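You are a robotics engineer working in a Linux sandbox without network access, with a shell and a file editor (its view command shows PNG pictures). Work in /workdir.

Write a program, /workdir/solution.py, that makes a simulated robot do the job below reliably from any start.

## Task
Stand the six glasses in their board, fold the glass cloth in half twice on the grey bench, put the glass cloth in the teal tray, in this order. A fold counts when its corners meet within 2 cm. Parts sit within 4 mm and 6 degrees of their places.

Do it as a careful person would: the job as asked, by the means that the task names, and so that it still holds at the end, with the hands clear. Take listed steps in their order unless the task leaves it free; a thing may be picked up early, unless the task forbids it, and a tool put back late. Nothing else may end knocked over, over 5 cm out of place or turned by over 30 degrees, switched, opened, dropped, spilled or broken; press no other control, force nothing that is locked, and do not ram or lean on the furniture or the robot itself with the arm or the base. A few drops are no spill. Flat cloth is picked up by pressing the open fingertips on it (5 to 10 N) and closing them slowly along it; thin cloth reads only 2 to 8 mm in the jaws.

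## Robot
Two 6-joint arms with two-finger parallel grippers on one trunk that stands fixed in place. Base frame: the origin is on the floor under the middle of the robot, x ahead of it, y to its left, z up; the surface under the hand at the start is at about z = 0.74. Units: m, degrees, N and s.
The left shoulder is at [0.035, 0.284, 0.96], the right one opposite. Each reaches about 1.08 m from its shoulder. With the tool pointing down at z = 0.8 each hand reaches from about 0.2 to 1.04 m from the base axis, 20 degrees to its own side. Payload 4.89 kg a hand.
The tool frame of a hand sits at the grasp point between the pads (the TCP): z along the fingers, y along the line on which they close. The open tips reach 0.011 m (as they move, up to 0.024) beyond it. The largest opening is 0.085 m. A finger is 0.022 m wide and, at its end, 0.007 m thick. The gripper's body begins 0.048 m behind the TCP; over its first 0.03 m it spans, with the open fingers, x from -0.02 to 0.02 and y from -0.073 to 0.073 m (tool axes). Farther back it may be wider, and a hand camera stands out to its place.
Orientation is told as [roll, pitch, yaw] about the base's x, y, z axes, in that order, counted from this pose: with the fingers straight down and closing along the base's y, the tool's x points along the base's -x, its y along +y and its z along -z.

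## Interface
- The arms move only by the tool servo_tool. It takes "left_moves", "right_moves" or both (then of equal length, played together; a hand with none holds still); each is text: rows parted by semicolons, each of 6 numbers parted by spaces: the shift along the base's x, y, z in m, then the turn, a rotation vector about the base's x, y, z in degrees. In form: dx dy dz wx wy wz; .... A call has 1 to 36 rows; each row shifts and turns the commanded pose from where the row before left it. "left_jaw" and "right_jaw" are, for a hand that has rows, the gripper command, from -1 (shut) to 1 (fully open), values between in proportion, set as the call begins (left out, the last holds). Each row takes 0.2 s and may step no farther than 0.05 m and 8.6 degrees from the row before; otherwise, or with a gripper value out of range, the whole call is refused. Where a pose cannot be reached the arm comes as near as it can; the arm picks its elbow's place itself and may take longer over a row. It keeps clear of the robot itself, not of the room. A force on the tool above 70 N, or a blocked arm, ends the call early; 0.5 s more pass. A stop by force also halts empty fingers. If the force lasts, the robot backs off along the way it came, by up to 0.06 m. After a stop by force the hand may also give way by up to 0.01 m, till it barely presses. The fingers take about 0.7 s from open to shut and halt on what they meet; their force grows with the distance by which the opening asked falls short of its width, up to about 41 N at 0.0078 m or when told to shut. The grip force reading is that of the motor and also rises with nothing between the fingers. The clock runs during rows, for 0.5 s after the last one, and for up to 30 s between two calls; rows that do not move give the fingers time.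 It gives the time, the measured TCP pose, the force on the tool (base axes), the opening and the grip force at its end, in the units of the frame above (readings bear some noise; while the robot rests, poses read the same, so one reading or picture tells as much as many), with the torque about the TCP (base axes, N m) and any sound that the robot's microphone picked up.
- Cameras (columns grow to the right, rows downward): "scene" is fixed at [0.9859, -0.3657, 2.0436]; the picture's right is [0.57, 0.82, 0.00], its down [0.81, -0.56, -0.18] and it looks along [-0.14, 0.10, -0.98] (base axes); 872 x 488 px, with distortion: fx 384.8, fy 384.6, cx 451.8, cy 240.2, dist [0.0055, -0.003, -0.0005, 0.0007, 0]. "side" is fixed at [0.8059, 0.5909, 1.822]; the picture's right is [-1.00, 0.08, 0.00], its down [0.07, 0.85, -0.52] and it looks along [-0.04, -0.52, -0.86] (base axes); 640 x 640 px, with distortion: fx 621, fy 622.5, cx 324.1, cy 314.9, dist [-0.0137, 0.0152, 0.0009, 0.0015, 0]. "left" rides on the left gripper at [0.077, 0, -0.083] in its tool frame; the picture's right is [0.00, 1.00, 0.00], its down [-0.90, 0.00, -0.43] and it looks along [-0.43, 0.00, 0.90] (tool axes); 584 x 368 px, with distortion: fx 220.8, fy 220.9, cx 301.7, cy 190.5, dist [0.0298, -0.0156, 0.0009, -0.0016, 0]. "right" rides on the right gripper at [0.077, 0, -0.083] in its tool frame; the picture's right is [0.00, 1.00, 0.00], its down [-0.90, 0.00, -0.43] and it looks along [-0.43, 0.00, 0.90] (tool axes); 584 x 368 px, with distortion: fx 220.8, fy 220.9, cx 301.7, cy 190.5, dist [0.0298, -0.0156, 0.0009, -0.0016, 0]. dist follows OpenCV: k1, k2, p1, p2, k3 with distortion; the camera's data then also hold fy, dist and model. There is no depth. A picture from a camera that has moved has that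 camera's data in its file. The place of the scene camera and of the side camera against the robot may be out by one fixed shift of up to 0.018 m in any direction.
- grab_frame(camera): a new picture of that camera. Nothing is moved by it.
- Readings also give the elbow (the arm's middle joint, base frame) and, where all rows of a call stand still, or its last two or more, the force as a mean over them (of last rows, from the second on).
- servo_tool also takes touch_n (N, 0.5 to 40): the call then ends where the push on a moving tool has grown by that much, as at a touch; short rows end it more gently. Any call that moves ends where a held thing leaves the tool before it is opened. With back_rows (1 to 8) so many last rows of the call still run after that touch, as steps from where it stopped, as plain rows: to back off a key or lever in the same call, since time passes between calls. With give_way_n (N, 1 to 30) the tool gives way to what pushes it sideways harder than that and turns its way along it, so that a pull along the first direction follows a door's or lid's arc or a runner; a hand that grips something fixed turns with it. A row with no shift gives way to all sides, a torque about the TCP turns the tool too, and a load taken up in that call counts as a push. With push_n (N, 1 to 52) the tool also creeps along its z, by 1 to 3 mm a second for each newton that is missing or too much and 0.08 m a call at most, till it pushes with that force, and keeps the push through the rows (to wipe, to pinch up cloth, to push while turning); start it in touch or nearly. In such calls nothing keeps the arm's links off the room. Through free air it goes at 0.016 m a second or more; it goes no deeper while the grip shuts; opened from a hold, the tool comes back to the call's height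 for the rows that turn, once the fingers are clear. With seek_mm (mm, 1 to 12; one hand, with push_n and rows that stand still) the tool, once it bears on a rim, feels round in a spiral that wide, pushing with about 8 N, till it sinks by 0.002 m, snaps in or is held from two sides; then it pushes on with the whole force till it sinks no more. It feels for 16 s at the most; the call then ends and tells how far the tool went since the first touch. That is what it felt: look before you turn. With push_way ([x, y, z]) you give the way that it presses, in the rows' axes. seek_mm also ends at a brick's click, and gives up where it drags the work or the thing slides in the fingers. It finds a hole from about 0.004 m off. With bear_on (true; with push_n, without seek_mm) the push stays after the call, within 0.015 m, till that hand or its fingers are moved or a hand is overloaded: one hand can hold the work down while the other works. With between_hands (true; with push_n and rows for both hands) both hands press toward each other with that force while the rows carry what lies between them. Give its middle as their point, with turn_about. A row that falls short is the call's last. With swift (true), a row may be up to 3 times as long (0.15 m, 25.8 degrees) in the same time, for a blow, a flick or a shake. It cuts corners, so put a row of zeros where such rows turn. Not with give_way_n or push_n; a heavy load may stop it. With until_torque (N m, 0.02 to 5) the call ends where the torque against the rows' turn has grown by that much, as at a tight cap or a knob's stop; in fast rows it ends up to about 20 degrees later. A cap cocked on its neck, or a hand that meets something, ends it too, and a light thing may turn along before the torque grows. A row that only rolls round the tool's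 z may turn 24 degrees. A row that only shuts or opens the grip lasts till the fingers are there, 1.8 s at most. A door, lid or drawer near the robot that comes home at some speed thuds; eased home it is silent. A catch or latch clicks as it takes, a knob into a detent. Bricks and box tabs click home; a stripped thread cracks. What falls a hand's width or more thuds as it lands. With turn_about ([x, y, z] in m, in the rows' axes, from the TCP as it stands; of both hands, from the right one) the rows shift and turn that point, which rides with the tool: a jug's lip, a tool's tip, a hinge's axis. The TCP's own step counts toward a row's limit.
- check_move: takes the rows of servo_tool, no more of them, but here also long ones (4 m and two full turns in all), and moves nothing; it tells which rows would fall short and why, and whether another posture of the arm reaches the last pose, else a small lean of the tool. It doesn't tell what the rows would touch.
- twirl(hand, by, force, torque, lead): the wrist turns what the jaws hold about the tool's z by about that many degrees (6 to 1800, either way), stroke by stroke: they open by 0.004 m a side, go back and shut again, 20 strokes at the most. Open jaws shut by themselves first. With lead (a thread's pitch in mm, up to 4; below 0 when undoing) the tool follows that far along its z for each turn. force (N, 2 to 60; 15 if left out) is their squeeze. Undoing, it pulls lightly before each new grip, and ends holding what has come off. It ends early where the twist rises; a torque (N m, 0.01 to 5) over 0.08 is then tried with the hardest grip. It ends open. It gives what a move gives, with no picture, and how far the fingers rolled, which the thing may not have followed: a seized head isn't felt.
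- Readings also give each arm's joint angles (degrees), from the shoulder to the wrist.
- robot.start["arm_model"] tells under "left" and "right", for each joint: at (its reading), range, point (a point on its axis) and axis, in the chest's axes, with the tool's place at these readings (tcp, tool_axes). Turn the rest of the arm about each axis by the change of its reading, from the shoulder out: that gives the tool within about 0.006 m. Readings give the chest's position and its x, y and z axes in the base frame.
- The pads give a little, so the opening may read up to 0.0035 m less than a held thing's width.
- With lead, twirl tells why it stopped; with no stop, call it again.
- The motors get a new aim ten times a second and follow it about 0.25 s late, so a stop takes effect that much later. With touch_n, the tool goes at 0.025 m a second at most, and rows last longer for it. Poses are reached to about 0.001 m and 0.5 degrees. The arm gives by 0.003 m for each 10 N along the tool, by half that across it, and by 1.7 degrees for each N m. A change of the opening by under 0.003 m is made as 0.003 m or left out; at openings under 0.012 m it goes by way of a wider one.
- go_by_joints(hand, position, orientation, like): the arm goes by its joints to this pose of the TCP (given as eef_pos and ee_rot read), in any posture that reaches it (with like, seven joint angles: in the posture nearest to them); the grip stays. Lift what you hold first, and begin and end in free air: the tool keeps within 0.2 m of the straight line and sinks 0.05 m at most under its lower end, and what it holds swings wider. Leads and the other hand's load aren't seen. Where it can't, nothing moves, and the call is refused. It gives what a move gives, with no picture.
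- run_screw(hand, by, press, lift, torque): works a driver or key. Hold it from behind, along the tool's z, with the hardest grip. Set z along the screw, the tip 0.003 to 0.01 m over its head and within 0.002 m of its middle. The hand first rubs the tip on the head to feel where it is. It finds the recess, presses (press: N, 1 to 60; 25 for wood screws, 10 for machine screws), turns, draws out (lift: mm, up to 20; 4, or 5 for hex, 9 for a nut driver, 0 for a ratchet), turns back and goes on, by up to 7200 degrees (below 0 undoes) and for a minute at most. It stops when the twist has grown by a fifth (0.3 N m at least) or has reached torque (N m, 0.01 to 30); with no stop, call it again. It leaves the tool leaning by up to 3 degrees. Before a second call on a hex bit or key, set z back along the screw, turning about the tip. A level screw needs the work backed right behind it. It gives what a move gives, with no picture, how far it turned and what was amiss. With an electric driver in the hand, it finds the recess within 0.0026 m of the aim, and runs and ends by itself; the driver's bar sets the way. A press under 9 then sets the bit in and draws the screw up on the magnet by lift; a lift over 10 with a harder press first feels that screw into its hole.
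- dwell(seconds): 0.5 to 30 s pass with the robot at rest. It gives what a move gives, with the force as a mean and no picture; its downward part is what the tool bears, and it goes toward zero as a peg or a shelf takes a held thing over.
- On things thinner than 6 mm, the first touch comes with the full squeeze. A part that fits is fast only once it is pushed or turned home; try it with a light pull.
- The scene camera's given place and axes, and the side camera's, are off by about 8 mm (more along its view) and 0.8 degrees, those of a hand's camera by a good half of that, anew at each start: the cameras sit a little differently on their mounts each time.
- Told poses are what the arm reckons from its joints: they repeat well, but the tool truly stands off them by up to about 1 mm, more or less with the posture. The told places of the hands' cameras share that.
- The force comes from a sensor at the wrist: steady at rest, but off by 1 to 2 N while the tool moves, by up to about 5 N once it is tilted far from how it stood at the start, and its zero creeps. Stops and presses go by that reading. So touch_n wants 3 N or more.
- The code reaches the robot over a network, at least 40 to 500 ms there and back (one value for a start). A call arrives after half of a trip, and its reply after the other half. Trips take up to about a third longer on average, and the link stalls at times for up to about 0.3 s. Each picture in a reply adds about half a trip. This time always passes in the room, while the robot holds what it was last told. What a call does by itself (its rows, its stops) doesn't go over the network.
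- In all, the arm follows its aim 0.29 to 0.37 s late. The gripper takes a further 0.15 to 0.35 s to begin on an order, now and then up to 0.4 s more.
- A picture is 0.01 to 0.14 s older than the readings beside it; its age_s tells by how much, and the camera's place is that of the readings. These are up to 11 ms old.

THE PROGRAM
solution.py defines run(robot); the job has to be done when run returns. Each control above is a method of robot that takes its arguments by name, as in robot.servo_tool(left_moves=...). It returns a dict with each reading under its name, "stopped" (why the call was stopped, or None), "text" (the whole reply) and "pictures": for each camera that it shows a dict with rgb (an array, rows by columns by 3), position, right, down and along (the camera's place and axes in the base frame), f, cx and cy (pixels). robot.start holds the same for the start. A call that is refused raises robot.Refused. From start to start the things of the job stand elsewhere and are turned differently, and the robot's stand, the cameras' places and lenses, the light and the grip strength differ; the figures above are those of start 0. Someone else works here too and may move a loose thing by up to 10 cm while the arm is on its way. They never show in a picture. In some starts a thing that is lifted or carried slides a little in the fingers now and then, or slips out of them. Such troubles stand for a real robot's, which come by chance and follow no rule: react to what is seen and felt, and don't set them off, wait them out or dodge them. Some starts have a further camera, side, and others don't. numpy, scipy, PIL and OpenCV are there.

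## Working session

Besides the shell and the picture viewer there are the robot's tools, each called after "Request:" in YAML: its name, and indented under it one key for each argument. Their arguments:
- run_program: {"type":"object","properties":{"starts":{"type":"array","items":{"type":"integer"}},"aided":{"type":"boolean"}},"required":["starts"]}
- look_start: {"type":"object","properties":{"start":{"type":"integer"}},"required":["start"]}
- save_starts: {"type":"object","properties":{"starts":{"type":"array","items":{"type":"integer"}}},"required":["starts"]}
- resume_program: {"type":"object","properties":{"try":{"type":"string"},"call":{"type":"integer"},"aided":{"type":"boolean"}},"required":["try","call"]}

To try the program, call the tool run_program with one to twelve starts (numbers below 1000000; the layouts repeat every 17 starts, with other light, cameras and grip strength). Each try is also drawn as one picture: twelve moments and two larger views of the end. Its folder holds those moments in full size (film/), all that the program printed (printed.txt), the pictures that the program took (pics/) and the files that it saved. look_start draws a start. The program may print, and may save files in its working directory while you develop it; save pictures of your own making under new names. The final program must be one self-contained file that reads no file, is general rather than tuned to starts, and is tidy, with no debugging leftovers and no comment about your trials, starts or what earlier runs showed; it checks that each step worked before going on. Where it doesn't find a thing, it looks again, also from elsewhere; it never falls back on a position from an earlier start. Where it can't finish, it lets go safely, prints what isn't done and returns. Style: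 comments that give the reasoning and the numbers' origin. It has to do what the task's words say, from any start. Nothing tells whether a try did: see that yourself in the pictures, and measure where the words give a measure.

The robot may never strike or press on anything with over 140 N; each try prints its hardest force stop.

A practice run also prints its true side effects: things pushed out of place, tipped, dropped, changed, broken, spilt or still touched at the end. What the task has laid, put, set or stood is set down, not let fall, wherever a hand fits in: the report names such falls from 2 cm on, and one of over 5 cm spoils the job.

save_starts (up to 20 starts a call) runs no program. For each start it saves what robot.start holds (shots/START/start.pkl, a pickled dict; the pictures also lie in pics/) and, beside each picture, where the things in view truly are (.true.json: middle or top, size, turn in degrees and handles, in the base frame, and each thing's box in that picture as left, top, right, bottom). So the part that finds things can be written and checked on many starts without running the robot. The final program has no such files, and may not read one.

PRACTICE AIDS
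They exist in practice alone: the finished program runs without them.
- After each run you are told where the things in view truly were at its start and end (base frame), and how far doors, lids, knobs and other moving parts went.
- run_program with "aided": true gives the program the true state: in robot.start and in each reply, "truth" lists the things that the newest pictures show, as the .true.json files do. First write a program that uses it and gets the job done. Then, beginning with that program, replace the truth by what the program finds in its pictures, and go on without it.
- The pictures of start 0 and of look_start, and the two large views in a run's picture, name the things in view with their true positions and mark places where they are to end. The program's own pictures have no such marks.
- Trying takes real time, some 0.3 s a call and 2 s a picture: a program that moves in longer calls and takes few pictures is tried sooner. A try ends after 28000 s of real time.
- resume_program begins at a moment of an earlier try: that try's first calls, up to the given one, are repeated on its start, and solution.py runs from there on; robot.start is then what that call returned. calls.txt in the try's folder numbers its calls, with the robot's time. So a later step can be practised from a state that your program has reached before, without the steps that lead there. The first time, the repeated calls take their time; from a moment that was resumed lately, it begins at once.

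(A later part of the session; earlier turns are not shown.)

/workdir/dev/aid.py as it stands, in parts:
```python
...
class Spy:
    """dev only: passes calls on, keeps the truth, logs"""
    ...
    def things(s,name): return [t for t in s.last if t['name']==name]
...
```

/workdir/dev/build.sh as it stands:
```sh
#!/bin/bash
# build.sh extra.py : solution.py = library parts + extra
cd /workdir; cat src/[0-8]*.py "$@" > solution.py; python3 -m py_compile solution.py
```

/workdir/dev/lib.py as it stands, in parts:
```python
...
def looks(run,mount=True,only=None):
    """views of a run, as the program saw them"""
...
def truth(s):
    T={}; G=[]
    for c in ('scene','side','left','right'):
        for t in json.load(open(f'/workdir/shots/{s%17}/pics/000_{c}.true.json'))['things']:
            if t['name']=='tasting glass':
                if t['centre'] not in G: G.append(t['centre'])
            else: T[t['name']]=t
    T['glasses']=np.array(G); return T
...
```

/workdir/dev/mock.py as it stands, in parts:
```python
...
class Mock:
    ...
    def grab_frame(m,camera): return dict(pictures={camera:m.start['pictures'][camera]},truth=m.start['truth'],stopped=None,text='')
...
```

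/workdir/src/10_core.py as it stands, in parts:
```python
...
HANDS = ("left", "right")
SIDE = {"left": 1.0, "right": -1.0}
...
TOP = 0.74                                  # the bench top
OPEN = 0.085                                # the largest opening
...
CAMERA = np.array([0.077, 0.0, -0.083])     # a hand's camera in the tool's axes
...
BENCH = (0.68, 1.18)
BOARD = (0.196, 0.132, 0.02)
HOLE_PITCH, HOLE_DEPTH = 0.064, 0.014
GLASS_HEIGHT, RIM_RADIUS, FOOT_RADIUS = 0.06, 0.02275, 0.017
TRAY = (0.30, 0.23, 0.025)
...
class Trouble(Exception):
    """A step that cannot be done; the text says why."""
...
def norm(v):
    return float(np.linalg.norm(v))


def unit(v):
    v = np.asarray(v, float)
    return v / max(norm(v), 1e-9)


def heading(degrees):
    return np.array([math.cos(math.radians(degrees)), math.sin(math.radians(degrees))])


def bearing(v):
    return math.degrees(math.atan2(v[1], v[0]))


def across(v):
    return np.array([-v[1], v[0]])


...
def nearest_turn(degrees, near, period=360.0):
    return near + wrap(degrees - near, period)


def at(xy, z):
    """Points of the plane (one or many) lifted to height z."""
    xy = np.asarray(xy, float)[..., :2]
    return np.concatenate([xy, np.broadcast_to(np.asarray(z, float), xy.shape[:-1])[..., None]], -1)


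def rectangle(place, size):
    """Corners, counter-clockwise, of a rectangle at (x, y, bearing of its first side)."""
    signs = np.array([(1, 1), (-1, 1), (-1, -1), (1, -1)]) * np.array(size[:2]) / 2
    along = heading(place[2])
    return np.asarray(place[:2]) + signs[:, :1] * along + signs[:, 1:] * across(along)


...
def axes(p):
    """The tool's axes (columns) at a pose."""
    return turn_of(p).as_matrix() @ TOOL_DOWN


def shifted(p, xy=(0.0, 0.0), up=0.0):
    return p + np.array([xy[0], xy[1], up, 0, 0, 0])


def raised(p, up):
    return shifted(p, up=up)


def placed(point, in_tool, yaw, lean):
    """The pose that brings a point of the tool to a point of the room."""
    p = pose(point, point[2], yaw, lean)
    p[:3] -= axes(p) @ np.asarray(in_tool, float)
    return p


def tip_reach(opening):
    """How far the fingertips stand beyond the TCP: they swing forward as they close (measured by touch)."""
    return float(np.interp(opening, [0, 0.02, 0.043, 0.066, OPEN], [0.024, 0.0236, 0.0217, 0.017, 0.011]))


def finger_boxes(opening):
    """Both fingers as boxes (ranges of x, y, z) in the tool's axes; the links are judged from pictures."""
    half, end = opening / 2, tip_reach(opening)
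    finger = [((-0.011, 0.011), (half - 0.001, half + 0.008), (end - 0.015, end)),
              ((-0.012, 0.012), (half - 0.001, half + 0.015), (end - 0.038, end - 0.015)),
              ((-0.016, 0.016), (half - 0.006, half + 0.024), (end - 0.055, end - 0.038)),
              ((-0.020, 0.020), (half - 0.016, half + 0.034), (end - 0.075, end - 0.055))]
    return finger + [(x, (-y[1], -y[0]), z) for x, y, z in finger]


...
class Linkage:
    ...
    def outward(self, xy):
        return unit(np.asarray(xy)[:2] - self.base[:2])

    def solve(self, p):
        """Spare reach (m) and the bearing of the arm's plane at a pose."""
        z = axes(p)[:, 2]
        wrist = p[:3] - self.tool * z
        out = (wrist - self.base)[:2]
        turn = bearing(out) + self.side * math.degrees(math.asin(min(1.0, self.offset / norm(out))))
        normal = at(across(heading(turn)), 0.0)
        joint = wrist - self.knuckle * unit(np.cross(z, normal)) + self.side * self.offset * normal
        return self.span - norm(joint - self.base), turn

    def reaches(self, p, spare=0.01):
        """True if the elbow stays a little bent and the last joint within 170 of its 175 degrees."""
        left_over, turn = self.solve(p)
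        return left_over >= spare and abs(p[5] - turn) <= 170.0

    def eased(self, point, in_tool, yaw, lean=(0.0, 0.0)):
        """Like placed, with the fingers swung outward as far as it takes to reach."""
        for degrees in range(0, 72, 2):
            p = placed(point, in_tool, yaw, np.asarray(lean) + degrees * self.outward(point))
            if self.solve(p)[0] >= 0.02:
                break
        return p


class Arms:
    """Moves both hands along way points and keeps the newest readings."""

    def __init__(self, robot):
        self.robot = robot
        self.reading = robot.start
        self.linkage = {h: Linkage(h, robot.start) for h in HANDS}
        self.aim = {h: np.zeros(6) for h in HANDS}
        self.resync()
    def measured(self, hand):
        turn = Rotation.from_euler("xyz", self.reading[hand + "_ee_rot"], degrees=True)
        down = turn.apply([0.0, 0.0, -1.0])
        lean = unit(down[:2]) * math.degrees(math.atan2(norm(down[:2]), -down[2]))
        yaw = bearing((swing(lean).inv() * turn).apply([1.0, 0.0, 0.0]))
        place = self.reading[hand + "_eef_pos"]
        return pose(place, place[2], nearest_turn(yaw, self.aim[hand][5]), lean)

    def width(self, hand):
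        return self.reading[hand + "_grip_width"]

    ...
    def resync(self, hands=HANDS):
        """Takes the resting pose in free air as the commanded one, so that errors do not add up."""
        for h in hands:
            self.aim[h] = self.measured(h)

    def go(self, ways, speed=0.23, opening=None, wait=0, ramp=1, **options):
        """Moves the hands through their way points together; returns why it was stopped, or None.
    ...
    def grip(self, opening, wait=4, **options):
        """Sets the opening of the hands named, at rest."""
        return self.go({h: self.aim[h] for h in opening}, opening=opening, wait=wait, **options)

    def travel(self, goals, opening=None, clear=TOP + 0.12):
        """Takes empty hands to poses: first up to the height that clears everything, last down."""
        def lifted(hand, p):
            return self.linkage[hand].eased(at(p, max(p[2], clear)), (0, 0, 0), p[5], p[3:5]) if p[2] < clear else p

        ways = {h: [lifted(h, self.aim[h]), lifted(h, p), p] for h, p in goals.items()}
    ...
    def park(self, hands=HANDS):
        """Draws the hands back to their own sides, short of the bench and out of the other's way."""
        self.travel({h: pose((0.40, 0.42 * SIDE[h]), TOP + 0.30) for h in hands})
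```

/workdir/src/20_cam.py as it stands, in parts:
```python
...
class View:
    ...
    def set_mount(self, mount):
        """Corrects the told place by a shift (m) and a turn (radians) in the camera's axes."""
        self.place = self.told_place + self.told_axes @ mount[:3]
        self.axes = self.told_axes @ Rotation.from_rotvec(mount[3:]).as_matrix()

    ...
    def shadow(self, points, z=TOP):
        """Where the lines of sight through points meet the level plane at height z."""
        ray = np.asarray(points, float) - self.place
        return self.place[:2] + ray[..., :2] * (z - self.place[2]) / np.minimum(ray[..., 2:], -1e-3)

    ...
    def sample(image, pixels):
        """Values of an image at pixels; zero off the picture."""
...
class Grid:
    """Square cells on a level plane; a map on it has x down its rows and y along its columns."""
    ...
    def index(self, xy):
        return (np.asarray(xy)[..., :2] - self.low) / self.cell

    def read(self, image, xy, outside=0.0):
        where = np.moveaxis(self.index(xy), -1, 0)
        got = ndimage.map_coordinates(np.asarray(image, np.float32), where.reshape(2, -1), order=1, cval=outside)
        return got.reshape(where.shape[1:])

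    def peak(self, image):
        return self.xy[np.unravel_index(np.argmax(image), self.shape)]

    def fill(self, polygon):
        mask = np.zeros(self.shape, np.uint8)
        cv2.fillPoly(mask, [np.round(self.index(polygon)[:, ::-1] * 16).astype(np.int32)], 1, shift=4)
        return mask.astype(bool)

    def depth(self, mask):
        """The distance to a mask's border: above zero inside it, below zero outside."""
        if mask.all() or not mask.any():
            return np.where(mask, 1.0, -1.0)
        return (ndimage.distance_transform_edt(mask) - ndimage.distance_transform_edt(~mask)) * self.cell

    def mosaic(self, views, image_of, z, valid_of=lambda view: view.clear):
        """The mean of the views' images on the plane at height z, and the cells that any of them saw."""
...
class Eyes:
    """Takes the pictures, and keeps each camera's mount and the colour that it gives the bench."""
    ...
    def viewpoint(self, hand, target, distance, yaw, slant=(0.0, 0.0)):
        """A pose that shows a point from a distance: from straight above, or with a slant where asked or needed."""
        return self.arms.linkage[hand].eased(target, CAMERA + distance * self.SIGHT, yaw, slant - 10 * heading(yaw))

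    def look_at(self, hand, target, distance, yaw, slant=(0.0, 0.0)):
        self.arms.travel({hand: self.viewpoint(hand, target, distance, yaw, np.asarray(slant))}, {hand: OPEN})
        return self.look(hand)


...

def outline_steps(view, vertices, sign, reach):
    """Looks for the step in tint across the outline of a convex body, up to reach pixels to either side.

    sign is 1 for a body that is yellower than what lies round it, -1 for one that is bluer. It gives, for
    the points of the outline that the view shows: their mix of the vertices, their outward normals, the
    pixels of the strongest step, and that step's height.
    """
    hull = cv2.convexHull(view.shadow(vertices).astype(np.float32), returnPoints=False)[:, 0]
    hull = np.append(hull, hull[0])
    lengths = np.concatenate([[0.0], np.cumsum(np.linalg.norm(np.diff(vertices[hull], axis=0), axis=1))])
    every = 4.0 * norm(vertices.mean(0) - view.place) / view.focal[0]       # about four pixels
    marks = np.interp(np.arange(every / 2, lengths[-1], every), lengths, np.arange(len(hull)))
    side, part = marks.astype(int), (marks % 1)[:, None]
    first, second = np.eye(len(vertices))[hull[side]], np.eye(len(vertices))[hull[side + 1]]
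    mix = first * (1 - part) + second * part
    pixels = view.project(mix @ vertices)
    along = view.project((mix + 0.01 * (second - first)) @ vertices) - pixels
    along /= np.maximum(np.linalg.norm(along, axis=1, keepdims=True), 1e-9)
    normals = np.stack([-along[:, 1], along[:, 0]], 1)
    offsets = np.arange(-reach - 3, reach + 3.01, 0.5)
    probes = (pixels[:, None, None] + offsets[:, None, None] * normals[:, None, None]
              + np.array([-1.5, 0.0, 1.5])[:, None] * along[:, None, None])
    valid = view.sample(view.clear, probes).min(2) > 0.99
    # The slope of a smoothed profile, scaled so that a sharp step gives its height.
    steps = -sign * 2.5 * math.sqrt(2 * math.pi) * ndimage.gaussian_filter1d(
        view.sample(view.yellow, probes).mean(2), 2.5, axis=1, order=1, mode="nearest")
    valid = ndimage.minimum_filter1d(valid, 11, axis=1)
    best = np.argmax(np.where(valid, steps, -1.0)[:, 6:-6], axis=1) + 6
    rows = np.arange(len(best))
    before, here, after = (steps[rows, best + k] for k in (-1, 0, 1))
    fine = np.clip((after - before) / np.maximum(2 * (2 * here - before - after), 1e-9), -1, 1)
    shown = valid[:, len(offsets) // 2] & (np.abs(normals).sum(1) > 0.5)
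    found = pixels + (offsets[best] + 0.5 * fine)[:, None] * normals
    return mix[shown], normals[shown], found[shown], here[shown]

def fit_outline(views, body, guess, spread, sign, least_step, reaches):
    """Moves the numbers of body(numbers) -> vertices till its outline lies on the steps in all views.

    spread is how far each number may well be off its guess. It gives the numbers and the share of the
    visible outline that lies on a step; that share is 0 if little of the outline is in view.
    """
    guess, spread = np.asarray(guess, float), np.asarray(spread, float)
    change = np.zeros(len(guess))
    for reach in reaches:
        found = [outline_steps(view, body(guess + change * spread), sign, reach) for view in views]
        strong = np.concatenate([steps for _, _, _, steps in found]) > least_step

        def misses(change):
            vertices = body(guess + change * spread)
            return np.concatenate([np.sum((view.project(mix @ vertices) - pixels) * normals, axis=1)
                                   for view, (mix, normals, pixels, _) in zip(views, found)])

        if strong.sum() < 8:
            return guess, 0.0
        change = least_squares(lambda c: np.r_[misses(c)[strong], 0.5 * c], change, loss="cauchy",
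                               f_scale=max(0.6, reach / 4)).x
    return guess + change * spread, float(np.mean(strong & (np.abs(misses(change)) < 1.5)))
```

View /workdir/pics/m.png

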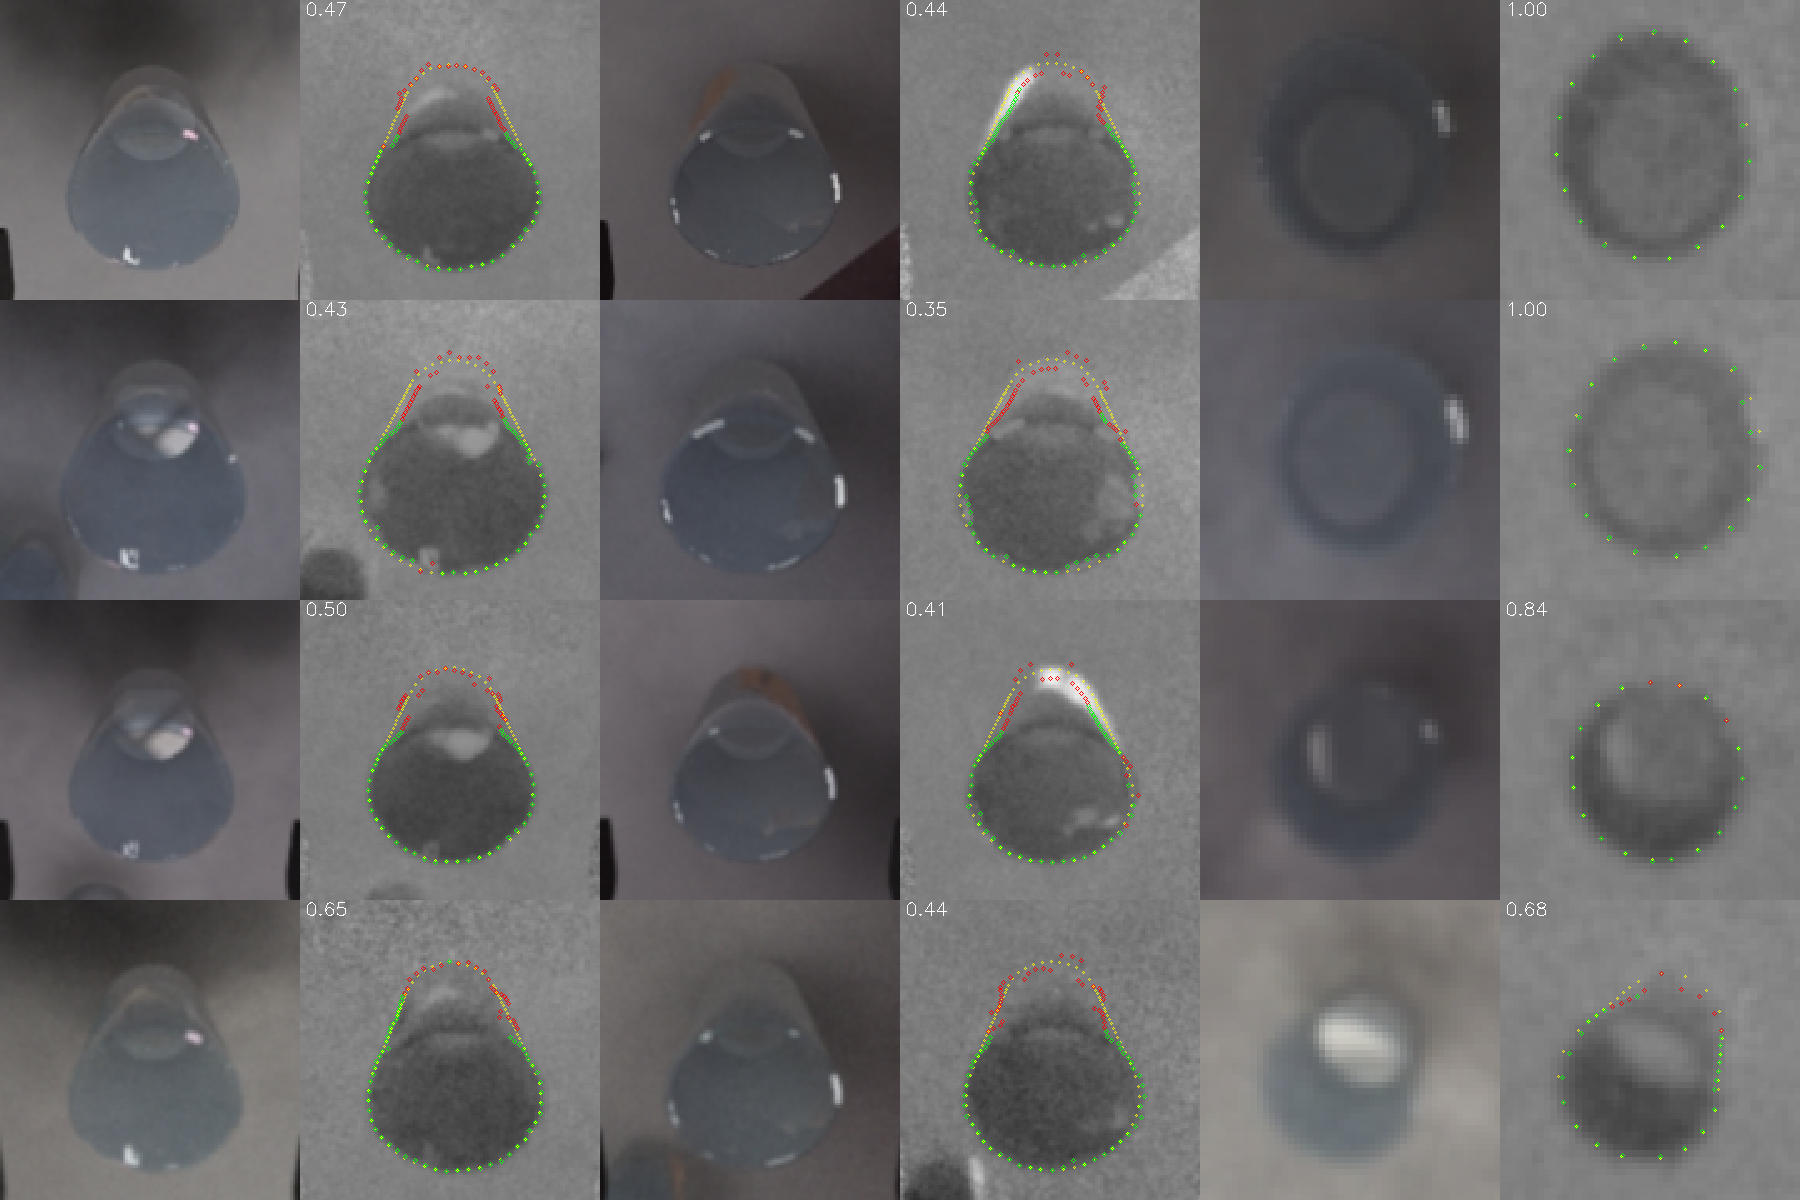

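```bash
cd /workdir; python3 - <<'E'
import re
def sub(f,a,b,c=1):
    s=open(f).read(); assert s.count(a)>=1,(f,a); open(f,'w').write(s.replace(a,b))
f='src/10_core.py'
s=open(f).read()
a=s.index("    def solve(self, p):"); b=s.index("class Arms:")
s=s[:a]+'''    def reaches(self, p, spare=0.01):
        """True if the elbow stays a little bent, the last joint within 170 of its 175 degrees, and the
        wrist (0.06 m thick from its middle) above the glasses."""
        z = axes(p)[:, 2]
        wrist = p[:3] - self.tool * z
        out = (wrist - self.base)[:2]
        turn = bearing(out) + self.side * math.degrees(math.asin(min(1.0, self.offset / norm(out))))
        normal = at(across(heading(turn)), 0.0)
        joint = wrist - self.knuckle * unit(np.cross(z, normal)) + self.side * self.offset * normal
        return norm(joint - self.base) <= self.span - spare and abs(p[5] - turn) <= 170.0 and joint[2] >= TOP + 0.13

    def eased(self, point, in_tool, yaw, lean=(0.0, 0.0), most=50):
        """Like placed, with the fingers swung outward as far as it takes to reach; None if that fails."""
        for degrees in range(0, most + 1, 2):
            p = placed(point, in_tool, yaw, np.asarray(lean) + degrees * self.outward(point))
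            if self.reaches(p, 0.015):
                return p
        return None


'''+s[b:]
open(f,'w').write(s)
sub(f,'''            return self.linkage[hand].eased(at(p, max(p[2], clear)), (0, 0, 0), p[5], p[3:5]) if p[2] < clear else p
''','''            higher = self.linkage[hand].eased(at(p, clear), (0, 0, 0), p[5], p[3:5]) if p[2] < clear else None
            return p if higher is None else higher
''')
sub(f,"(half - 0.001, half + 0.015)","(half - 0.001, half + 0.013)")
f='src/20_cam.py'
sub(f,'''        """A pose that shows a point from a distance: from straight above, or with a slant where asked or needed."""
        return self.arms.linkage[hand].eased(target, CAMERA + distance * self.SIGHT, yaw, slant - 10 * heading(yaw))
''','''        """A pose that shows a point: from straight above, or aslant and from farther where the reach asks it."""
        for farther in np.arange(0.0, 0.5, 0.05):
            p = self.arms.linkage[hand].eased(target, CAMERA + (distance + farther) * self.SIGHT, yaw,
                                              np.asarray(slant) - 10 * heading(yaw), 36)
            if p is not None:
                return p
        raise Trouble("the %s camera cannot be brought to look at %s" % (hand, np.round(target, 2)))
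''')
sub(f,"yaw, np.asarray(slant))}","yaw, slant)}")
sub(f,"def outline_steps(view, vertices, sign, reach):","def outline_steps(view, vertices, tint_of, reach):")
sub(f,'''    sign is 1 for a body that is yellower than what lies round it, -1 for one that is bluer. It gives, for
    the points of the outline that the view shows: their mix of the vertices, their outward normals, the
    pixels of the strongest step, and that step's height.''','''    tint_of(view) is higher on the body than round it. It gives, for the points of the outline that the view
    shows: their mix of the vertices, their outward normals, the pixels of the strongest step, and its height.''')
sub(f,'''    hull = cv2.convexHull(view.shadow(vertices).astype(np.float32), returnPoints=False)[:, 0]
''','''    flat = view.shadow(vertices)
    hull = cv2.convexHull(flat.astype(np.float32), returnPoints=False)[:, 0]
''')
sub(f,"np.diff(vertices[hull], axis=0)","np.diff(flat[hull], axis=0)")
sub(f,'''    every = 4.0 * norm(vertices.mean(0) - view.place) / view.focal[0]       # about four pixels
''','''    every = 3.0 * norm(at(flat.mean(0), TOP) - view.place) / view.focal[0]      # about three pixels
''')
sub(f,"steps = -sign * 2.5","steps = -2.5")
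sub(f,"view.sample(view.yellow, probes)","view.sample(tint_of(view), probes)")
sub(f,"spread, sign, least_step","spread, tint_of, least_step")
sub(f,"change * spread), sign, reach)","change * spread), tint_of, reach)")
E
cat > src/30_bench.py <<'E'


# ---------------------------------------------------------------- what is on the bench

def box_vertices(place, size):
    corners = rectangle(place, size)
    return np.vstack([at(corners, TOP), at(corners, TOP + size[2])])


def holes_of(place):
    along = heading(place[2])
    return [place[:2] + HOLE_PITCH * (i * along + j * across(along)) for i in (-1, 0, 1) for j in (-0.5, 0.5)]


def circle(radius):
    return radius * np.array([heading(a) for a in range(0, 360, 12)])


def wooden(view):
    return view.yellow


def teal(view):
    return -view.red


def glassy(view):
    return -view.yellow


def fit_board(views, guess, reaches=(16, 8, 4, 3)):
    return fit_outline(views, lambda p: box_vertices(p, BOARD), guess, (0.02, 0.02, 8.0), wooden, 0.2, reaches)


def fit_rim(views, xy, foot=TOP, reaches=(8, 4, 3)):
    """A standing glass, by its rim: the wall and the foot mirror the bench and show no step."""
    return fit_outline(views, lambda p: at(p + circle(RIM_RADIUS), foot + GLASS_HEIGHT), xy[:2], (0.02, 0.02),
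                       glassy, 0.035, reaches)


class Bench:
    """Where the bench's edges, the board and the tray are, and maps of what lies between them."""

    def __init__(self, arms, eyes):
        self.arms, self.eyes = arms, eyes
        self.grid = Grid((0.25, -0.85), (1.35, 0.8), 0.004)
        self.edge = self.left = self.board = self.tray = None

    def survey(self):
        """The first look round: finds the furniture, then how each camera truly sits on its mount."""
        views = []
        for aside in (0.28, 0.18, 0.38):
            views += self.overview(HANDS, aside)
            if self.find_edges(views) and self.find_board(views) and self.find_tray(views):
                break
        else:
            raise Trouble("the bench, the board and the tray were not all found")
        self.arms.park(["left"])
        self.tray = self.calibrate("right", views, self.tray, TRAY, teal, 0.3)
        self.arms.park(["right"])
        self.board = self.calibrate("left", views, self.board, BOARD, wooden, 0.2)
        self.find_edges(views)

    def overview(self, hands, aside=0.28):
        """Pictures from 0.45 m up, each hand over its own half of the bench, near and far."""
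        views = []
        for x in (0.62, 0.92):
            self.arms.travel({h: self.eyes.viewpoint(h, (x, aside * SIDE[h], TOP), 0.45, 0.0, (12.0, 0.0))
                              for h in hands}, {h: OPEN for h in hands})
            views += [self.eyes.look(h) for h in hands]
        return views

    def calibrate(self, hand, overviews, place, size, tint_of, distance):
        """Fits a camera's mount and a box's place together, to views of the box from all round."""
        views = [view for view in overviews if view.hand == hand]

        def body(numbers):
            self.eyes.mount[hand] = numbers[3:]
            for view in views:
                view.set_mount(numbers[3:])
            return box_vertices(numbers[:3], size)

        for _ in range(2):
            for farther, yaw in ((1.0, 80.0), (1.5, 10.0), (1.1, -40.0), (1.0, -110.0)):
                views.append(self.eyes.look_at(hand, at(place, TOP + size[2]), distance * farther, yaw))
            # The description gives a hand's camera 4 to 5 mm and about half a degree of error.
            numbers, share = fit_outline(views, body, np.r_[place, np.zeros(6)],
                                         [0.02, 0.02, 8.0] + [0.004] * 3 + [0.008] * 3, tint_of, 0.2, (16, 8, 4, 3))
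            print("calibrated", hand, numbers, share)  # DEV
            if share > 0.7:
                return numbers[:3]
            views = self.overview([hand])
            place = self.find_rectangle(views, tint_of, size)
            if place is None:
                break
        raise Trouble("the %s camera could not be calibrated" % hand)

    def find_edges(self, views):
        """The bench's near and left edges: where the dark floor ends. The robot stands square to it."""
        light, seen = self.grid.mosaic(views, lambda v: np.log(v.light + 0.05), TOP, lambda v: v.unhidden)
        x, y = self.grid.xy[:, 0, 0], self.grid.xy[0, :, 1]
        seen = ndimage.minimum_filter(seen, 7)

        def strongest(axis, sign, ticks, strip):
            slope = np.where(seen, sign * ndimage.gaussian_filter(light, 1.0, order=(1 - axis, axis)), 0.0)
            profile = np.median(np.compress(strip, slope, 1 - axis), 1 - axis) * (ticks > 0.3) * (ticks < 0.75)
            k = int(np.argmax(profile))
            if profile[k] < 0.03:
                return None
            return float(np.average(ticks[k - 2:k + 3], weights=np.maximum(profile[k - 2:k + 3], 0.0)))

        self.edge = strongest(0, 1, x, np.abs(y) < 0.4)
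        if self.edge is not None:
            self.left = strongest(1, -1, y, (x > self.edge + 0.05) & (x < self.edge + 0.45))
        return self.edge is not None and self.left is not None

    def top(self, margin=0.0, grid=None):
        """The cells of the bench top."""
        middle = (self.edge + BENCH[0] / 2, self.left - BENCH[1] / 2, 0.0)
        return (grid or self.grid).fill(rectangle(middle, np.array(BENCH) - 2 * margin))

    def find_rectangle(self, views, tint_of, size):
        """The place of a box that is strongly tinted and has none of that tint round it, or None."""
        evidence = self.grid.mosaic(views, lambda v: np.clip(tint_of(v) / 0.1 - 3, -1, 1), TOP + size[2])[0]
        evidence = np.where(self.top(), evidence, -1.0)
        stamp = Grid((-0.224, -0.224), (0.226, 0.226), self.grid.cell)
        best = (0.0, None)
        for angle in range(-90, 90, 3):
            inside = stamp.fill(rectangle((0, 0, angle), size))
            ring = stamp.fill(rectangle((0, 0, angle), np.array(size) + 0.05)) & ~inside
            score = cv2.filter2D(evidence, -1, (inside / inside.sum() - ring / ring.sum()) / 2)
            if score.max() > best[0]:
                best = (score.max(), np.r_[self.grid.peak(score), angle])
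        print("rectangle %.2f" % best[0])  # DEV
        # 1 is a perfect match; bare bench gives 0, and half of the thing hidden 0.5.
        if best[0] < 0.4:
            return None
        return fit_outline(views, lambda p: box_vertices(p, size), best[1], (0.02, 0.02, 8.0), tint_of, 0.2, (8, 4))[0]

    def find_board(self, views):
        self.board = self.find_rectangle(views, wooden, BOARD)
        return self.board is not None

    def find_tray(self, views):
        self.tray = self.find_rectangle(views, teal, TRAY)
        return self.tray is not None

    def glass_spots(self, views):
        """Places on the bench that look like a glass, the clearest first."""
        def bluish(view):
            return np.clip(-view.yellow / 0.15, 0.0, 1.0) * (view.red > -0.2)

        score = ndimage.gaussian_filter(self.grid.mosaic(views, bluish, TOP + 0.05)[0] * self.top(-0.01), 2.5)
        spots = []
        while score.max() > 0.25 and len(spots) < 10:
            spots.append(self.grid.peak(score))
            score[np.linalg.norm(self.grid.xy - spots[-1], axis=2) < 0.04] = 0.0
        return spots

    def cloth_map(self, views, grid, z):
        """How much each cell looks like cloth (0 to 1), and which cells were seen."""
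        def creamy(view):
            # Where the picture is burnt out the tint is lost; nothing but the cloth is that light.
            return np.maximum(np.clip(view.yellow / 0.2, 0.0, 1.0), view.rgb.min(2) > 235)

        likeness, seen = grid.mosaic(views, creamy, z)
        beside_board = ~grid.fill(rectangle(self.board, np.array(BOARD) + 0.03))
        return likeness * self.top(-0.004, grid) * beside_board, seen


def largest_patch(mask):
    labels, count = ndimage.label(mask)
    if not count:
        return mask
    return ndimage.binary_fill_holes(labels == 1 + np.argmax(np.bincount(labels.ravel())[1:]))
E
cat > src/40_glasses.py <<'E'


# ---------------------------------------------------------------- the glasses

GRASP_OPENING = 0.066       # 10 mm to spare on each side of a rim
RELEASE_OPENING = 0.053     # frees a glass and still fits between its neighbours in the board
SEAT = TOP + BOARD[2] - HOLE_DEPTH
# A glass travels just high enough to pass over the board, and round the other glasses instead of over
# them: should it slip, it has only 3 cm to fall.
CARRY = TOP + 0.032


def hand_points(opening):
    """The hand as points in the tool's axes: the fingers, the body and the camera."""
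    boxes = finger_boxes(opening) + [((-0.02, 0.02), (-0.073, 0.073), (-0.078, -0.048)),
                                     ((-0.04, 0.04), (-0.06, 0.06), (-0.13, -0.078)),
                                     ((0.052, 0.102), (-0.025, 0.025), (-0.11, -0.063))]
    points = []
    for box in boxes:
        step = 0.006 if box[2][1] > 0 else 0.014
        points += itertools.product(*[np.linspace(a, b, math.ceil((b - a) / step) + 1) for a, b in box])
    return np.array(points)


def clearance(p, points, obstacles):
    """Least distance between the hand at a pose and things the size of a glass (x, y, height)."""
    obstacles = np.reshape(obstacles, (-1, 3))
    obstacles = obstacles[np.linalg.norm(obstacles[:, :2] - p[:2], axis=1) < 0.2]
    world = p[:3] + points @ axes(p).T
    aside = np.linalg.norm(world[:, None, :2] - obstacles[:, :2], axis=2) - RIM_RADIUS
    return float(np.maximum(aside, world[:, None, 2] - obstacles[:, 2]).min(initial=1.0))


def holding(xy, foot, yaw, pitch):
    """The pose that holds an upright glass: its rim 4 mm behind the TCP leaves 26 mm of pad below the rim.

    The hand may be pitched about the line on which the jaws close; above zero the camera is uppermost.
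    """
    return placed(at(xy, foot + GLASS_HEIGHT), (0, 0, -0.004), yaw, -pitch * heading(yaw))


class Glasses:
    """Stands the glasses in the board with the left hand, on whose side they are."""

    hand = "left"

    def __init__(self, arms, eyes, bench):
        self.arms, self.eyes, self.bench = arms, eyes, bench
        self.linkage = arms.linkage[self.hand]
        self.loose, self.strays, self.filled, self.heap = [], [], set(), None
        self.drawn = 0.0

    def stand_all(self):
        """Works on while all goes as planned; after any surprise, and at the end, it looks at everything anew."""
        for _ in range(12):
            self.take_stock()
            if len(self.filled) == 6:
                return
            if self.draw_board_near():
                continue
            if self.strays and self.right_glass(self.strays[0]):
                continue
            while self.loose and len(self.filled) < 6 and self.stand_one():
                pass
        raise Trouble("only %d of the six glasses stand in the board" % len(self.filled))

    def take_stock(self):
        bench = self.bench
        for aside in (0.28, 0.18, 0.38):
            views = bench.overview([self.hand], aside)
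            if bench.find_board(views):
                break
        else:
            raise Trouble("the board was not found")
        above = [self.eyes.look_at(self.hand, at(bench.board, SEAT + 0.03), 0.24, yaw) for yaw in (-45.0, 45.0)]
        bench.board = fit_board(above, bench.board)[0]
        self.filled = set()
        for k, hole in enumerate(holes_of(bench.board)):
            xy, share = fit_rim(above, hole, SEAT, (3, 3))
            print("  hole %d %.2f %.1f" % (k, share, 1000 * norm(xy - hole)), end="")  # DEV
            if share > 0.5 and norm(xy - hole) < 0.004:
                self.filled.add(k)
        self.heap = largest_patch(bench.cloth_map(views, bench.grid, TOP + 0.015)[0] > 0.5)
        self.loose, self.strays = [], []
        off_board = bench.grid.depth(~bench.grid.fill(rectangle(bench.board, BOARD)))
        for spot in bench.glass_spots(views):
            if bench.grid.read(off_board, spot) > 0.012 and len(self.filled) + len(self.loose) + len(self.strays) < 6:
                xy, share = fit_rim(views, spot, reaches=(4, 3))
                print("  spot", spot, "%.2f" % share, end="")  # DEV
                self.loose.append(xy if share > 0.4 else spot)
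        print()  # DEV

    def right_glass(self, spot):
        return False

    def empty_holes(self):
        """The numbers of the empty holes, the farthest first: there the hand is least free to turn."""
        holes = holes_of(self.bench.board)
        return sorted(set(range(6)) - self.filled, key=lambda k: -norm(holes[k] - self.linkage.base[:2]))

    def obstacles(self, but=None):
        """The glasses, and the cloth as discs of their size, each as x, y and height."""
        holes, grid = holes_of(self.bench.board), self.bench.grid
        cloth = grid.xy[::4, ::4][grid.depth(self.heap)[::4, ::4] > RIM_RADIUS]
        return np.vstack([at(cloth, TOP + 0.05)] + [at(holes[k], SEAT + GLASS_HEIGHT) for k in self.filled]
                         + [at(xy, TOP + GLASS_HEIGHT) for xy in self.loose + self.strays if xy is not but])

    def yaws(self, xy, foot, pitch, obstacles, opening):
        """The yaws at which the hand reaches a glass here and clears its neighbours, with the clearance."""
        points, found = hand_points(opening), []
        for yaw in np.arange(-200.0, 185.0, 5.0):
            p = holding(xy, foot, yaw, pitch)
            if self.linkage.reaches(p) and self.linkage.reaches(raised(p, 0.06)):
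                found.append((yaw, clearance(p, points, obstacles)))
        return [(yaw, room) for yaw, room in found if room > 0.003]

    def route(self, start, goal, obstacles):
        """A smooth way for a carried glass: clear of the others, over the bench, little of it over the board."""
        grid = self.bench.grid
        pulls = np.array([r * heading(a) for r in (0.05, 0.13, 0.25) for a in range(0, 360, 24)])
        t = np.linspace(0.0, 1.0, 41)[:, None]
        ways = ((1 - t) ** 3 * start + 3 * t * (1 - t) ** 2 * (start + pulls)[:, None, None]
                + 3 * t ** 2 * (1 - t) * (goal + pulls)[None, :, None] + t ** 3 * goal).reshape(-1, len(t), 2)
        apart = np.linalg.norm(grid.xy[:, :, None] - obstacles[:, :2], axis=3).min(2, initial=1.0)
        # Two rims touch at 0.046 m, and the pads stand out by another 0.01 m.
        cost = (1 + 60 * np.clip(0.085 - apart, 0, 1) + 4 * grid.fill(rectangle(self.bench.board, BOARD))
                + 150 * np.clip(0.05 - grid.depth(self.bench.top()), 0, 1))
        lengths = np.linalg.norm(np.diff(ways, axis=1), axis=2)
        total = np.sum(lengths * grid.read(cost, ways[:, 1:], 99.0), axis=1)
        ends = min(0.058, grid.read(apart, start) - 0.003)
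        total[grid.read(apart, ways).min(1) < ends] = np.inf
        return ways[np.argmin(total)] if np.isfinite(total.min()) else None

    def plan(self):
        """The next glass, its hole, the hand's pitch, and the poses that carry it there; or None."""
        holes = holes_of(self.bench.board)
        for k in self.empty_holes():
            for glass in sorted(self.loose, key=lambda xy: norm(xy - holes[k])):
                obstacles = self.obstacles(but=glass)
                way = self.route(glass, holes[k], obstacles)
                if way is None:
                    continue
                along = np.r_[0.0, np.cumsum(np.linalg.norm(np.diff(way, axis=0), axis=1))]
                for pitch in (0, -8, -16, 16, 24, 32, 40, 46, 50):
                    puts = self.yaws(holes[k], SEAT, pitch, obstacles, RELEASE_OPENING)
                    takes = self.yaws(glass, TOP, pitch, obstacles, GRASP_OPENING) if puts else []
                    # Little turning is good, but a millimetre of room is worth 15 degrees of it.
                    pairs = sorted((abs(put - take) + 0.3 * abs(take - self.arms.aim[self.hand][5])
                                    - 15000 * (min(room, 0.01) + min(more_room, 0.012)), take, put)
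                                   for put, room in puts for take, more_room in takes)
                    for _, take, put in pairs[:30]:
                        poses = [holding(xy, CARRY, take + (put - take) * s, pitch)
                                 for xy, s in zip(way, along / along[-1])]
                        if all(self.linkage.reaches(p, 0.006) for p in poses):
                            return glass, k, pitch, np.array(poses)
        return None

    def stand_one(self):
        """Takes one glass to its hole; False after any surprise."""
        arms, hand = self.arms, self.hand
        plan = self.plan()
        if plan is None:
            raise Trouble("no free way leads from a glass to an empty hole")
        glass, k, pitch, way = plan
        print("plan", glass, k, pitch, way[0, 5], way[-1, 5])  # DEV
        xy = self.aim_at(glass, way[0, 5], pitch)
        if xy is None or not self.take(holding(xy, TOP, way[0, 5], pitch)):
            return False
        way[:, :2] += np.linspace(1.0, 0.0, len(way))[:, None] * (xy - glass)
        if arms.go({hand: way}, speed=0.14, ramp=2, wait=1) or not self.holds():
            self.leave(0.08, opening=None)
            return False
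        if not self.insert(k, way[-1, 5], pitch):
            if self.holds() and not arms.go({hand: way[::-1]}, speed=0.14, ramp=2):
                arms.go({hand: raised(way[0], TOP - CARRY - 0.01)}, ramp=0, touch_n=4)
            self.leave(0.08)
            return False
        self.loose = [other for other in self.loose if other is not glass]
        self.filled.add(k)
        return True

    def aim_at(self, glass, yaw, pitch):
        """Comes down over a glass, looking, till two looks agree on where it stands; None if it is not there."""
        xy = glass
        self.arms.travel({self.hand: raised(holding(xy, TOP, yaw, pitch), 0.06)}, {self.hand: GRASP_OPENING})
        for look in range(4):
            seen, share = fit_rim([self.eyes.look(self.hand)], xy, reaches=(14, 7, 4, 3))
            print("  rim", 1000 * (seen - xy), "%.2f" % share)  # DEV
            if share < 0.45 or norm(seen - glass) > 0.01:
                break
            if look and norm(seen - xy) < 0.0015:
                return seen
            xy = seen
            # The fingertips stay a centimetre above the rim.
            self.arms.go({self.hand: raised(holding(xy, TOP, yaw, pitch), 0.034)}, speed=0.1, wait=1)
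        return None

    def take(self, grasp):
        """Lowers the open fingers round a glass and grips it."""
        if not self.arms.go({self.hand: grasp}, ramp=0, touch_n=5):
            self.arms.grip({self.hand: 0.036}, wait=3)      # 8 mm short of the width gives the full grip
            if self.holds():
                return True
        self.leave(0.08, GRASP_OPENING)
        return False

    def holds(self):
        return 0.0385 < self.arms.width(self.hand) < 0.049

    def leave(self, up, opening=RELEASE_OPENING):
        if opening:
            self.arms.grip({self.hand: opening}, wait=2)
        self.arms.go({self.hand: raised(self.arms.aim[self.hand], min(up, 0.06))}, speed=0.12, wait=1)
        self.arms.resync([self.hand])

    def insert(self, k, yaw, pitch):
        """Looks at the board once more and lowers the glass till it touches; lets go if that is the hole's floor."""
        arms, hand = self.arms, self.hand
        place, share = fit_board([self.eyes.look(hand)], self.bench.board, (12, 6, 3))
        hole = holes_of(place)[k]
        print("  board", 1000 * (hole - holes_of(self.bench.board)[k]), "%.2f" % share)  # DEV
        if share < 0.45:
            return False
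        arms.go({hand: holding(hole, CARRY - 0.006, yaw, pitch)}, speed=0.05)
        seated = holding(hole, SEAT, yaw, pitch)
        touched = arms.go({hand: raised(seated, -0.006)}, ramp=0, touch_n=4)
        print("  seat %.1f" % (1000 * (arms.aim[hand][2] - seated[2])), bool(touched))  # DEV
        if not self.holds() or arms.aim[hand][2] > seated[2] + HOLE_DEPTH / 2:
            arms.go({hand: holding(hole, CARRY, yaw, pitch)}, speed=0.05)
            return False
        self.leave(0.06)
        return True

    def draw_board_near(self):
        """If a hole is out of reach, draws the board nearer by a hole, as little as will do; True if it did."""
        arms, hand, board = self.arms, self.hand, self.bench.board
        holes, empty = holes_of(board), self.empty_holes()
        handle = min((holes[k] for k in empty), key=lambda h: unit(h - board[:2]) @ self.linkage.outward(board))
        way = unit(handle - board[:2])
        for pull in np.arange(0.0, 0.046 - self.drawn, 0.005):
            if self.yaws(holes[empty[0]] + pull * way, SEAT, 50, [], RELEASE_OPENING):
                break
        else:
            raise Trouble("the far holes of the board are out of reach")
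        if pull == 0:
            return False
        pull += 0.004
        # The shut fingertips (22 mm by 16) go 7 mm into the hole (39 mm), and have 8 mm of play to its wall.
        yaw = nearest_turn(bearing(way) + 90, 0.0, 180.0)
        inside = self.linkage.eased(at(handle, TOP + BOARD[2] + 0.03), (0, 0, tip_reach(0)), yaw)
        arms.travel({hand: inside}, {hand: 0.0})
        if not arms.go({hand: raised(inside, -0.035)}, ramp=0, touch_n=5):
            arms.go({hand: shifted(arms.aim[hand], (pull + 0.008) * way)}, speed=0.03)
            arms.go({hand: shifted(arms.aim[hand], -0.008 * way)}, speed=0.03)
            self.drawn += pull
        self.leave(0.06, None)
        return True
E
cat > dev/x.py <<'E'

_ins=Glasses.insert
def _insert(self,k,yaw,pitch):
    r=self.arms.robot; r.grab_frame(camera='scene'); p=self.arms.measured('left')
    g=min(r.things('tasting glass'),key=lambda t:norm(t['centre']-p[:3])); e=np.array(g['centre'])-(p[:3]-0.004*axes(p)[:,2]-[0,0,0.03])
    print('  INHAND',(1000*e).round(1),g['tilt'])
    return _ins(self,k,yaw,pitch)
Glasses.insert=_insert
def run(robot):
    robot=Spy(robot); A=Arms(robot); E=Eyes(A); B=Bench(A,E); B.survey(); print(B.edge,B.left,robot.T['linen tray'],robot.t)
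    try: Glasses(A,E,B).stand_all()
    except Trouble as e: print('TROUBLE',e)
    print('done',robot.n,robot.t)
E
cat > dev/quiet.py <<'E'

_print=print
def print(*a,**k):
    with open('log.txt','a') as f: _print(*a,**k,file=f)
    if a and str(a[0]).startswith(('done','TROUBLE','!')): _print(*a,**k)
E
bash dev/build.sh dev/aid.py dev/x.py; cat > /tmp/a.py <<'E'
exec(open('/workdir/dev/lib.py').read())
import time
for s in (1,13,16,1001):
    V=looks(f'038_start{s}'); errs=[]
    for v in V[16:22]:
        G=[np.array(t['centre'][:2]) for t in v.j['truth'] if t['name']=='tasting glass']; g=min(G,key=lambda g:norm(g-v.tool[:2]))
        q,sh=fit_rim([v],g+[0.004,0.003],reaches=(14,7,4,3)); errs.append((*(1000*(q-g)).round(1).tolist(),round(sh,2)))
    print(errs)
# planner on all layouts
for s in range(17):
    st=pickle.load(open(f'shots/{s}/start.pkl','rb')); T=truth(s)
    class R: start=st
    A=Arms(R()); B=Bench(A,None); b=T['tasting board']; B.board=np.r_[b['centre'][:2],b['yaw']]; B.edge=T['grey bench']['top'][0]-.34; B.left=T['grey bench']['top'][1]+.59
    if s==8: B.board[0]-=0.032
    G=Glasses(A,None,B); G.loose=list(T['glasses'][:,:2]); G.heap=B.grid.fill(np.array(T['glass cloth']['corners'])[:,:2]); out=[]; t=time.time()
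    for i in range(6):
        p=G.plan()
        if p is None: out.append(None); break
        g,k,pitch,way=p; G.loose=[o for o in G.loose if o is not g]; G.filled.add(k); A.aim['left']=way[-1]; out.append((k,pitch,int(way[0,5]),int(way[-1,5]),round(np.linalg.norm(np.diff(way[:,:2],axis=0),axis=1).sum(),2).item()))
    print(s,out,'%.1fs'%(time.time()-t))
E
python3 /tmp/a.py
```

```text
[(0.9, 0.6, 0.68), (-0.6, 0.3, 0.83), (0.3, 0.1, 0.75), (0.1, 0.4, 0.66), (0.0, -0.4, 0.77), (0.5, 0.1, 0.75)]
[(0.8, 1.0, 0.81), (0.9, 1.0, 0.75), (-0.4, 0.9, 0.81), (0.1, 0.7, 0.54), (-2.2, 0.3, 0.39), (0.1, 0.5, 0.79)]
[(0.1, 0.1, 0.81), (-1.0, 0.3, 0.84), (-0.8, -0.8, 0.87), (0.2, -0.5, 0.68), (-0.2, -0.3, 0.57), (-1.0, -0.3, 0.83)]
[(-2.2, -0.1, 0.85), (-1.7, -0.8, 0.85), (-1.3, -2.3, 0.83), (1.2, -1.7, 0.75), (2.6, -0.0, 0.59), (-0.4, -1.7, 0.77)]
0 [(1, -16, 0, 0, 0.4), (0, 0, -20, -20, 0.27), (3, -8, -15, -15, 0.24), (2, 0, -20, -20, 0.34), (5, 0, -20, -20, 0.28), (4, 0, -20, -20, 0.31)] 1.1s
1 [(5, -8, 0, 0, 0.38), (3, -8, -50, -50, 0.35), (1, 0, -50, -50, 0.28), (4, 0, -50, -50, 0.23), (2, 0, -50, -50, 0.39), (0, 0, -50, -50, 0.39)] 0.6s
2 [(0, 0, 0, 0, 0.34), (1, 0, 25, 25, 0.4), (2, 0, 20, 20, 0.34), (3, 0, 20, 20, 0.34), (4, 0, 20, 20, 0.3), (5, 0, 20, 20, 0.27)] 0.6s
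3 [(0, -16, 0, 0, 0.25), (1, -8, 30, 30, 0.3), (2, 0, 30, 30, 0.29), (3, 0, 30, 30, 0.26), (4, 0, 30, 30, 0.3), (5, 0, 30, 30, 0.29)] 1.0s
4 [(5, 0, 0, 0, 0.27), (1, 0, 0, 0, 0.25), (3, 0, 40, 40, 0.42), (4, 0, 35, 35, 0.21), (0, 0, 35, 35, 0.24), (2, 0, 35, 35, 0.36)] 0.7s
5 [(1, 0, 0, 0, 0.43), (3, 0, 20, 20, 0.3), (5, 0, 20, 20, 0.25), (0, 0, 20, 20, 0.26), (2, 0, 20, 20, 0.26), (4, 0, 20, 20, 0.25)] 0.7s
6 [(4, 0, 0, 0, 0.38), (0, 0, 0, 0, 0.21), (2, 0, 30, 30, 0.3), (5, 0, 30, 30, 0.28), (1, 0, 30, 30, 0.26), (3, 0, 30, 30, 0.3)] 0.8s
7 [(4, -8, 0, 0, 0.36), (5, 0, -25, -25, 0.27), (2, 0, -25, -25, 0.35), (3, 0, -25, -25, 0.29), (0, 0, -25, -25, 0.28), (1, 0, -25, -25, 0.35)] 0.6s
8 [(0, 50, 150, 150, 0.37), (4, 46, 155, 155, 0.3), (1, 24, 155, 155, 0.25), (3, 32, 120, 120, 0.37), (5, 32, -150, -150, 0.33), None] 2.7s
9 [(4, 24, 145, 145, 0.34), (5, 32, 120, 120, 0.41), (2, -8, 15, 15, 0.35), (3, -8, 35, 35, 0.36), (0, 0, 35, 35, 0.32), (1, 0, 35, 35, 0.34)] 1.0s
10 [(5, 0, 0, 0, 0.27), (3, 0, 45, 45, 0.37), (1, 0, 45, 45, 0.37), (4, 0, -20, -20, 0.28), (2, 0, -50, -50, 0.31), (0, 0, -50, -50, 0.35)] 0.7s
11 [(1, 32, 130, 130, 0.35), (0, -16, 30, 30, 0.31), (3, 0, 30, 30, 0.26), (2, 0, 30, 30, 0.28), (5, 0, 30, 30, 0.28), (4, 0, 30, 30, 0.38)] 0.9s
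12 [(5, 0, 0, 0, 0.39), (4, 0, 20, 20, 0.3), (3, 0, 15, 15, 0.38), (2, 0, 20, 20, 0.26), (1, 0, 15, 15, 0.25), (0, 0, 0, 20, 0.34)] 0.8s
13 [(1, 0, 0, 0, 0.21), (0, 0, -45, -45, 0.26), (3, 0, -45, -45, 0.23), (2, 0, -45, -45, 0.28), (5, 0, -45, -45, 0.22), (4, 0, -45, -45, 0.21)] 0.7s
14 [(5, -16, 0, 0, 0.4), (4, 0, 0, 0, 0.34), (3, 0, -20, -20, 0.35), (1, 0, -20, -20, 0.37), (2, 0, -20, -20, 0.43), (0, 0, -20, -20, 0.36)] 0.7s
15 [(5, 46, 160, 165, 0.31), (3, 24, 165, 165, 0.3), (2, 32, 130, 130, 0.37), (1, -8, 30, 30, 0.25), (0, -8, 35, 35, 0.34), None] 2.5s
16 [(0, -16, -5, -5, 0.31), (2, -16, -65, -65, 0.25), (4, -16, -65, -65, 0.23), (1, 0, -55, -55, 0.22), (3, 0, -55, -55, 0.26), (5, 0, -55, -55, 0.34)] 0.6s
```

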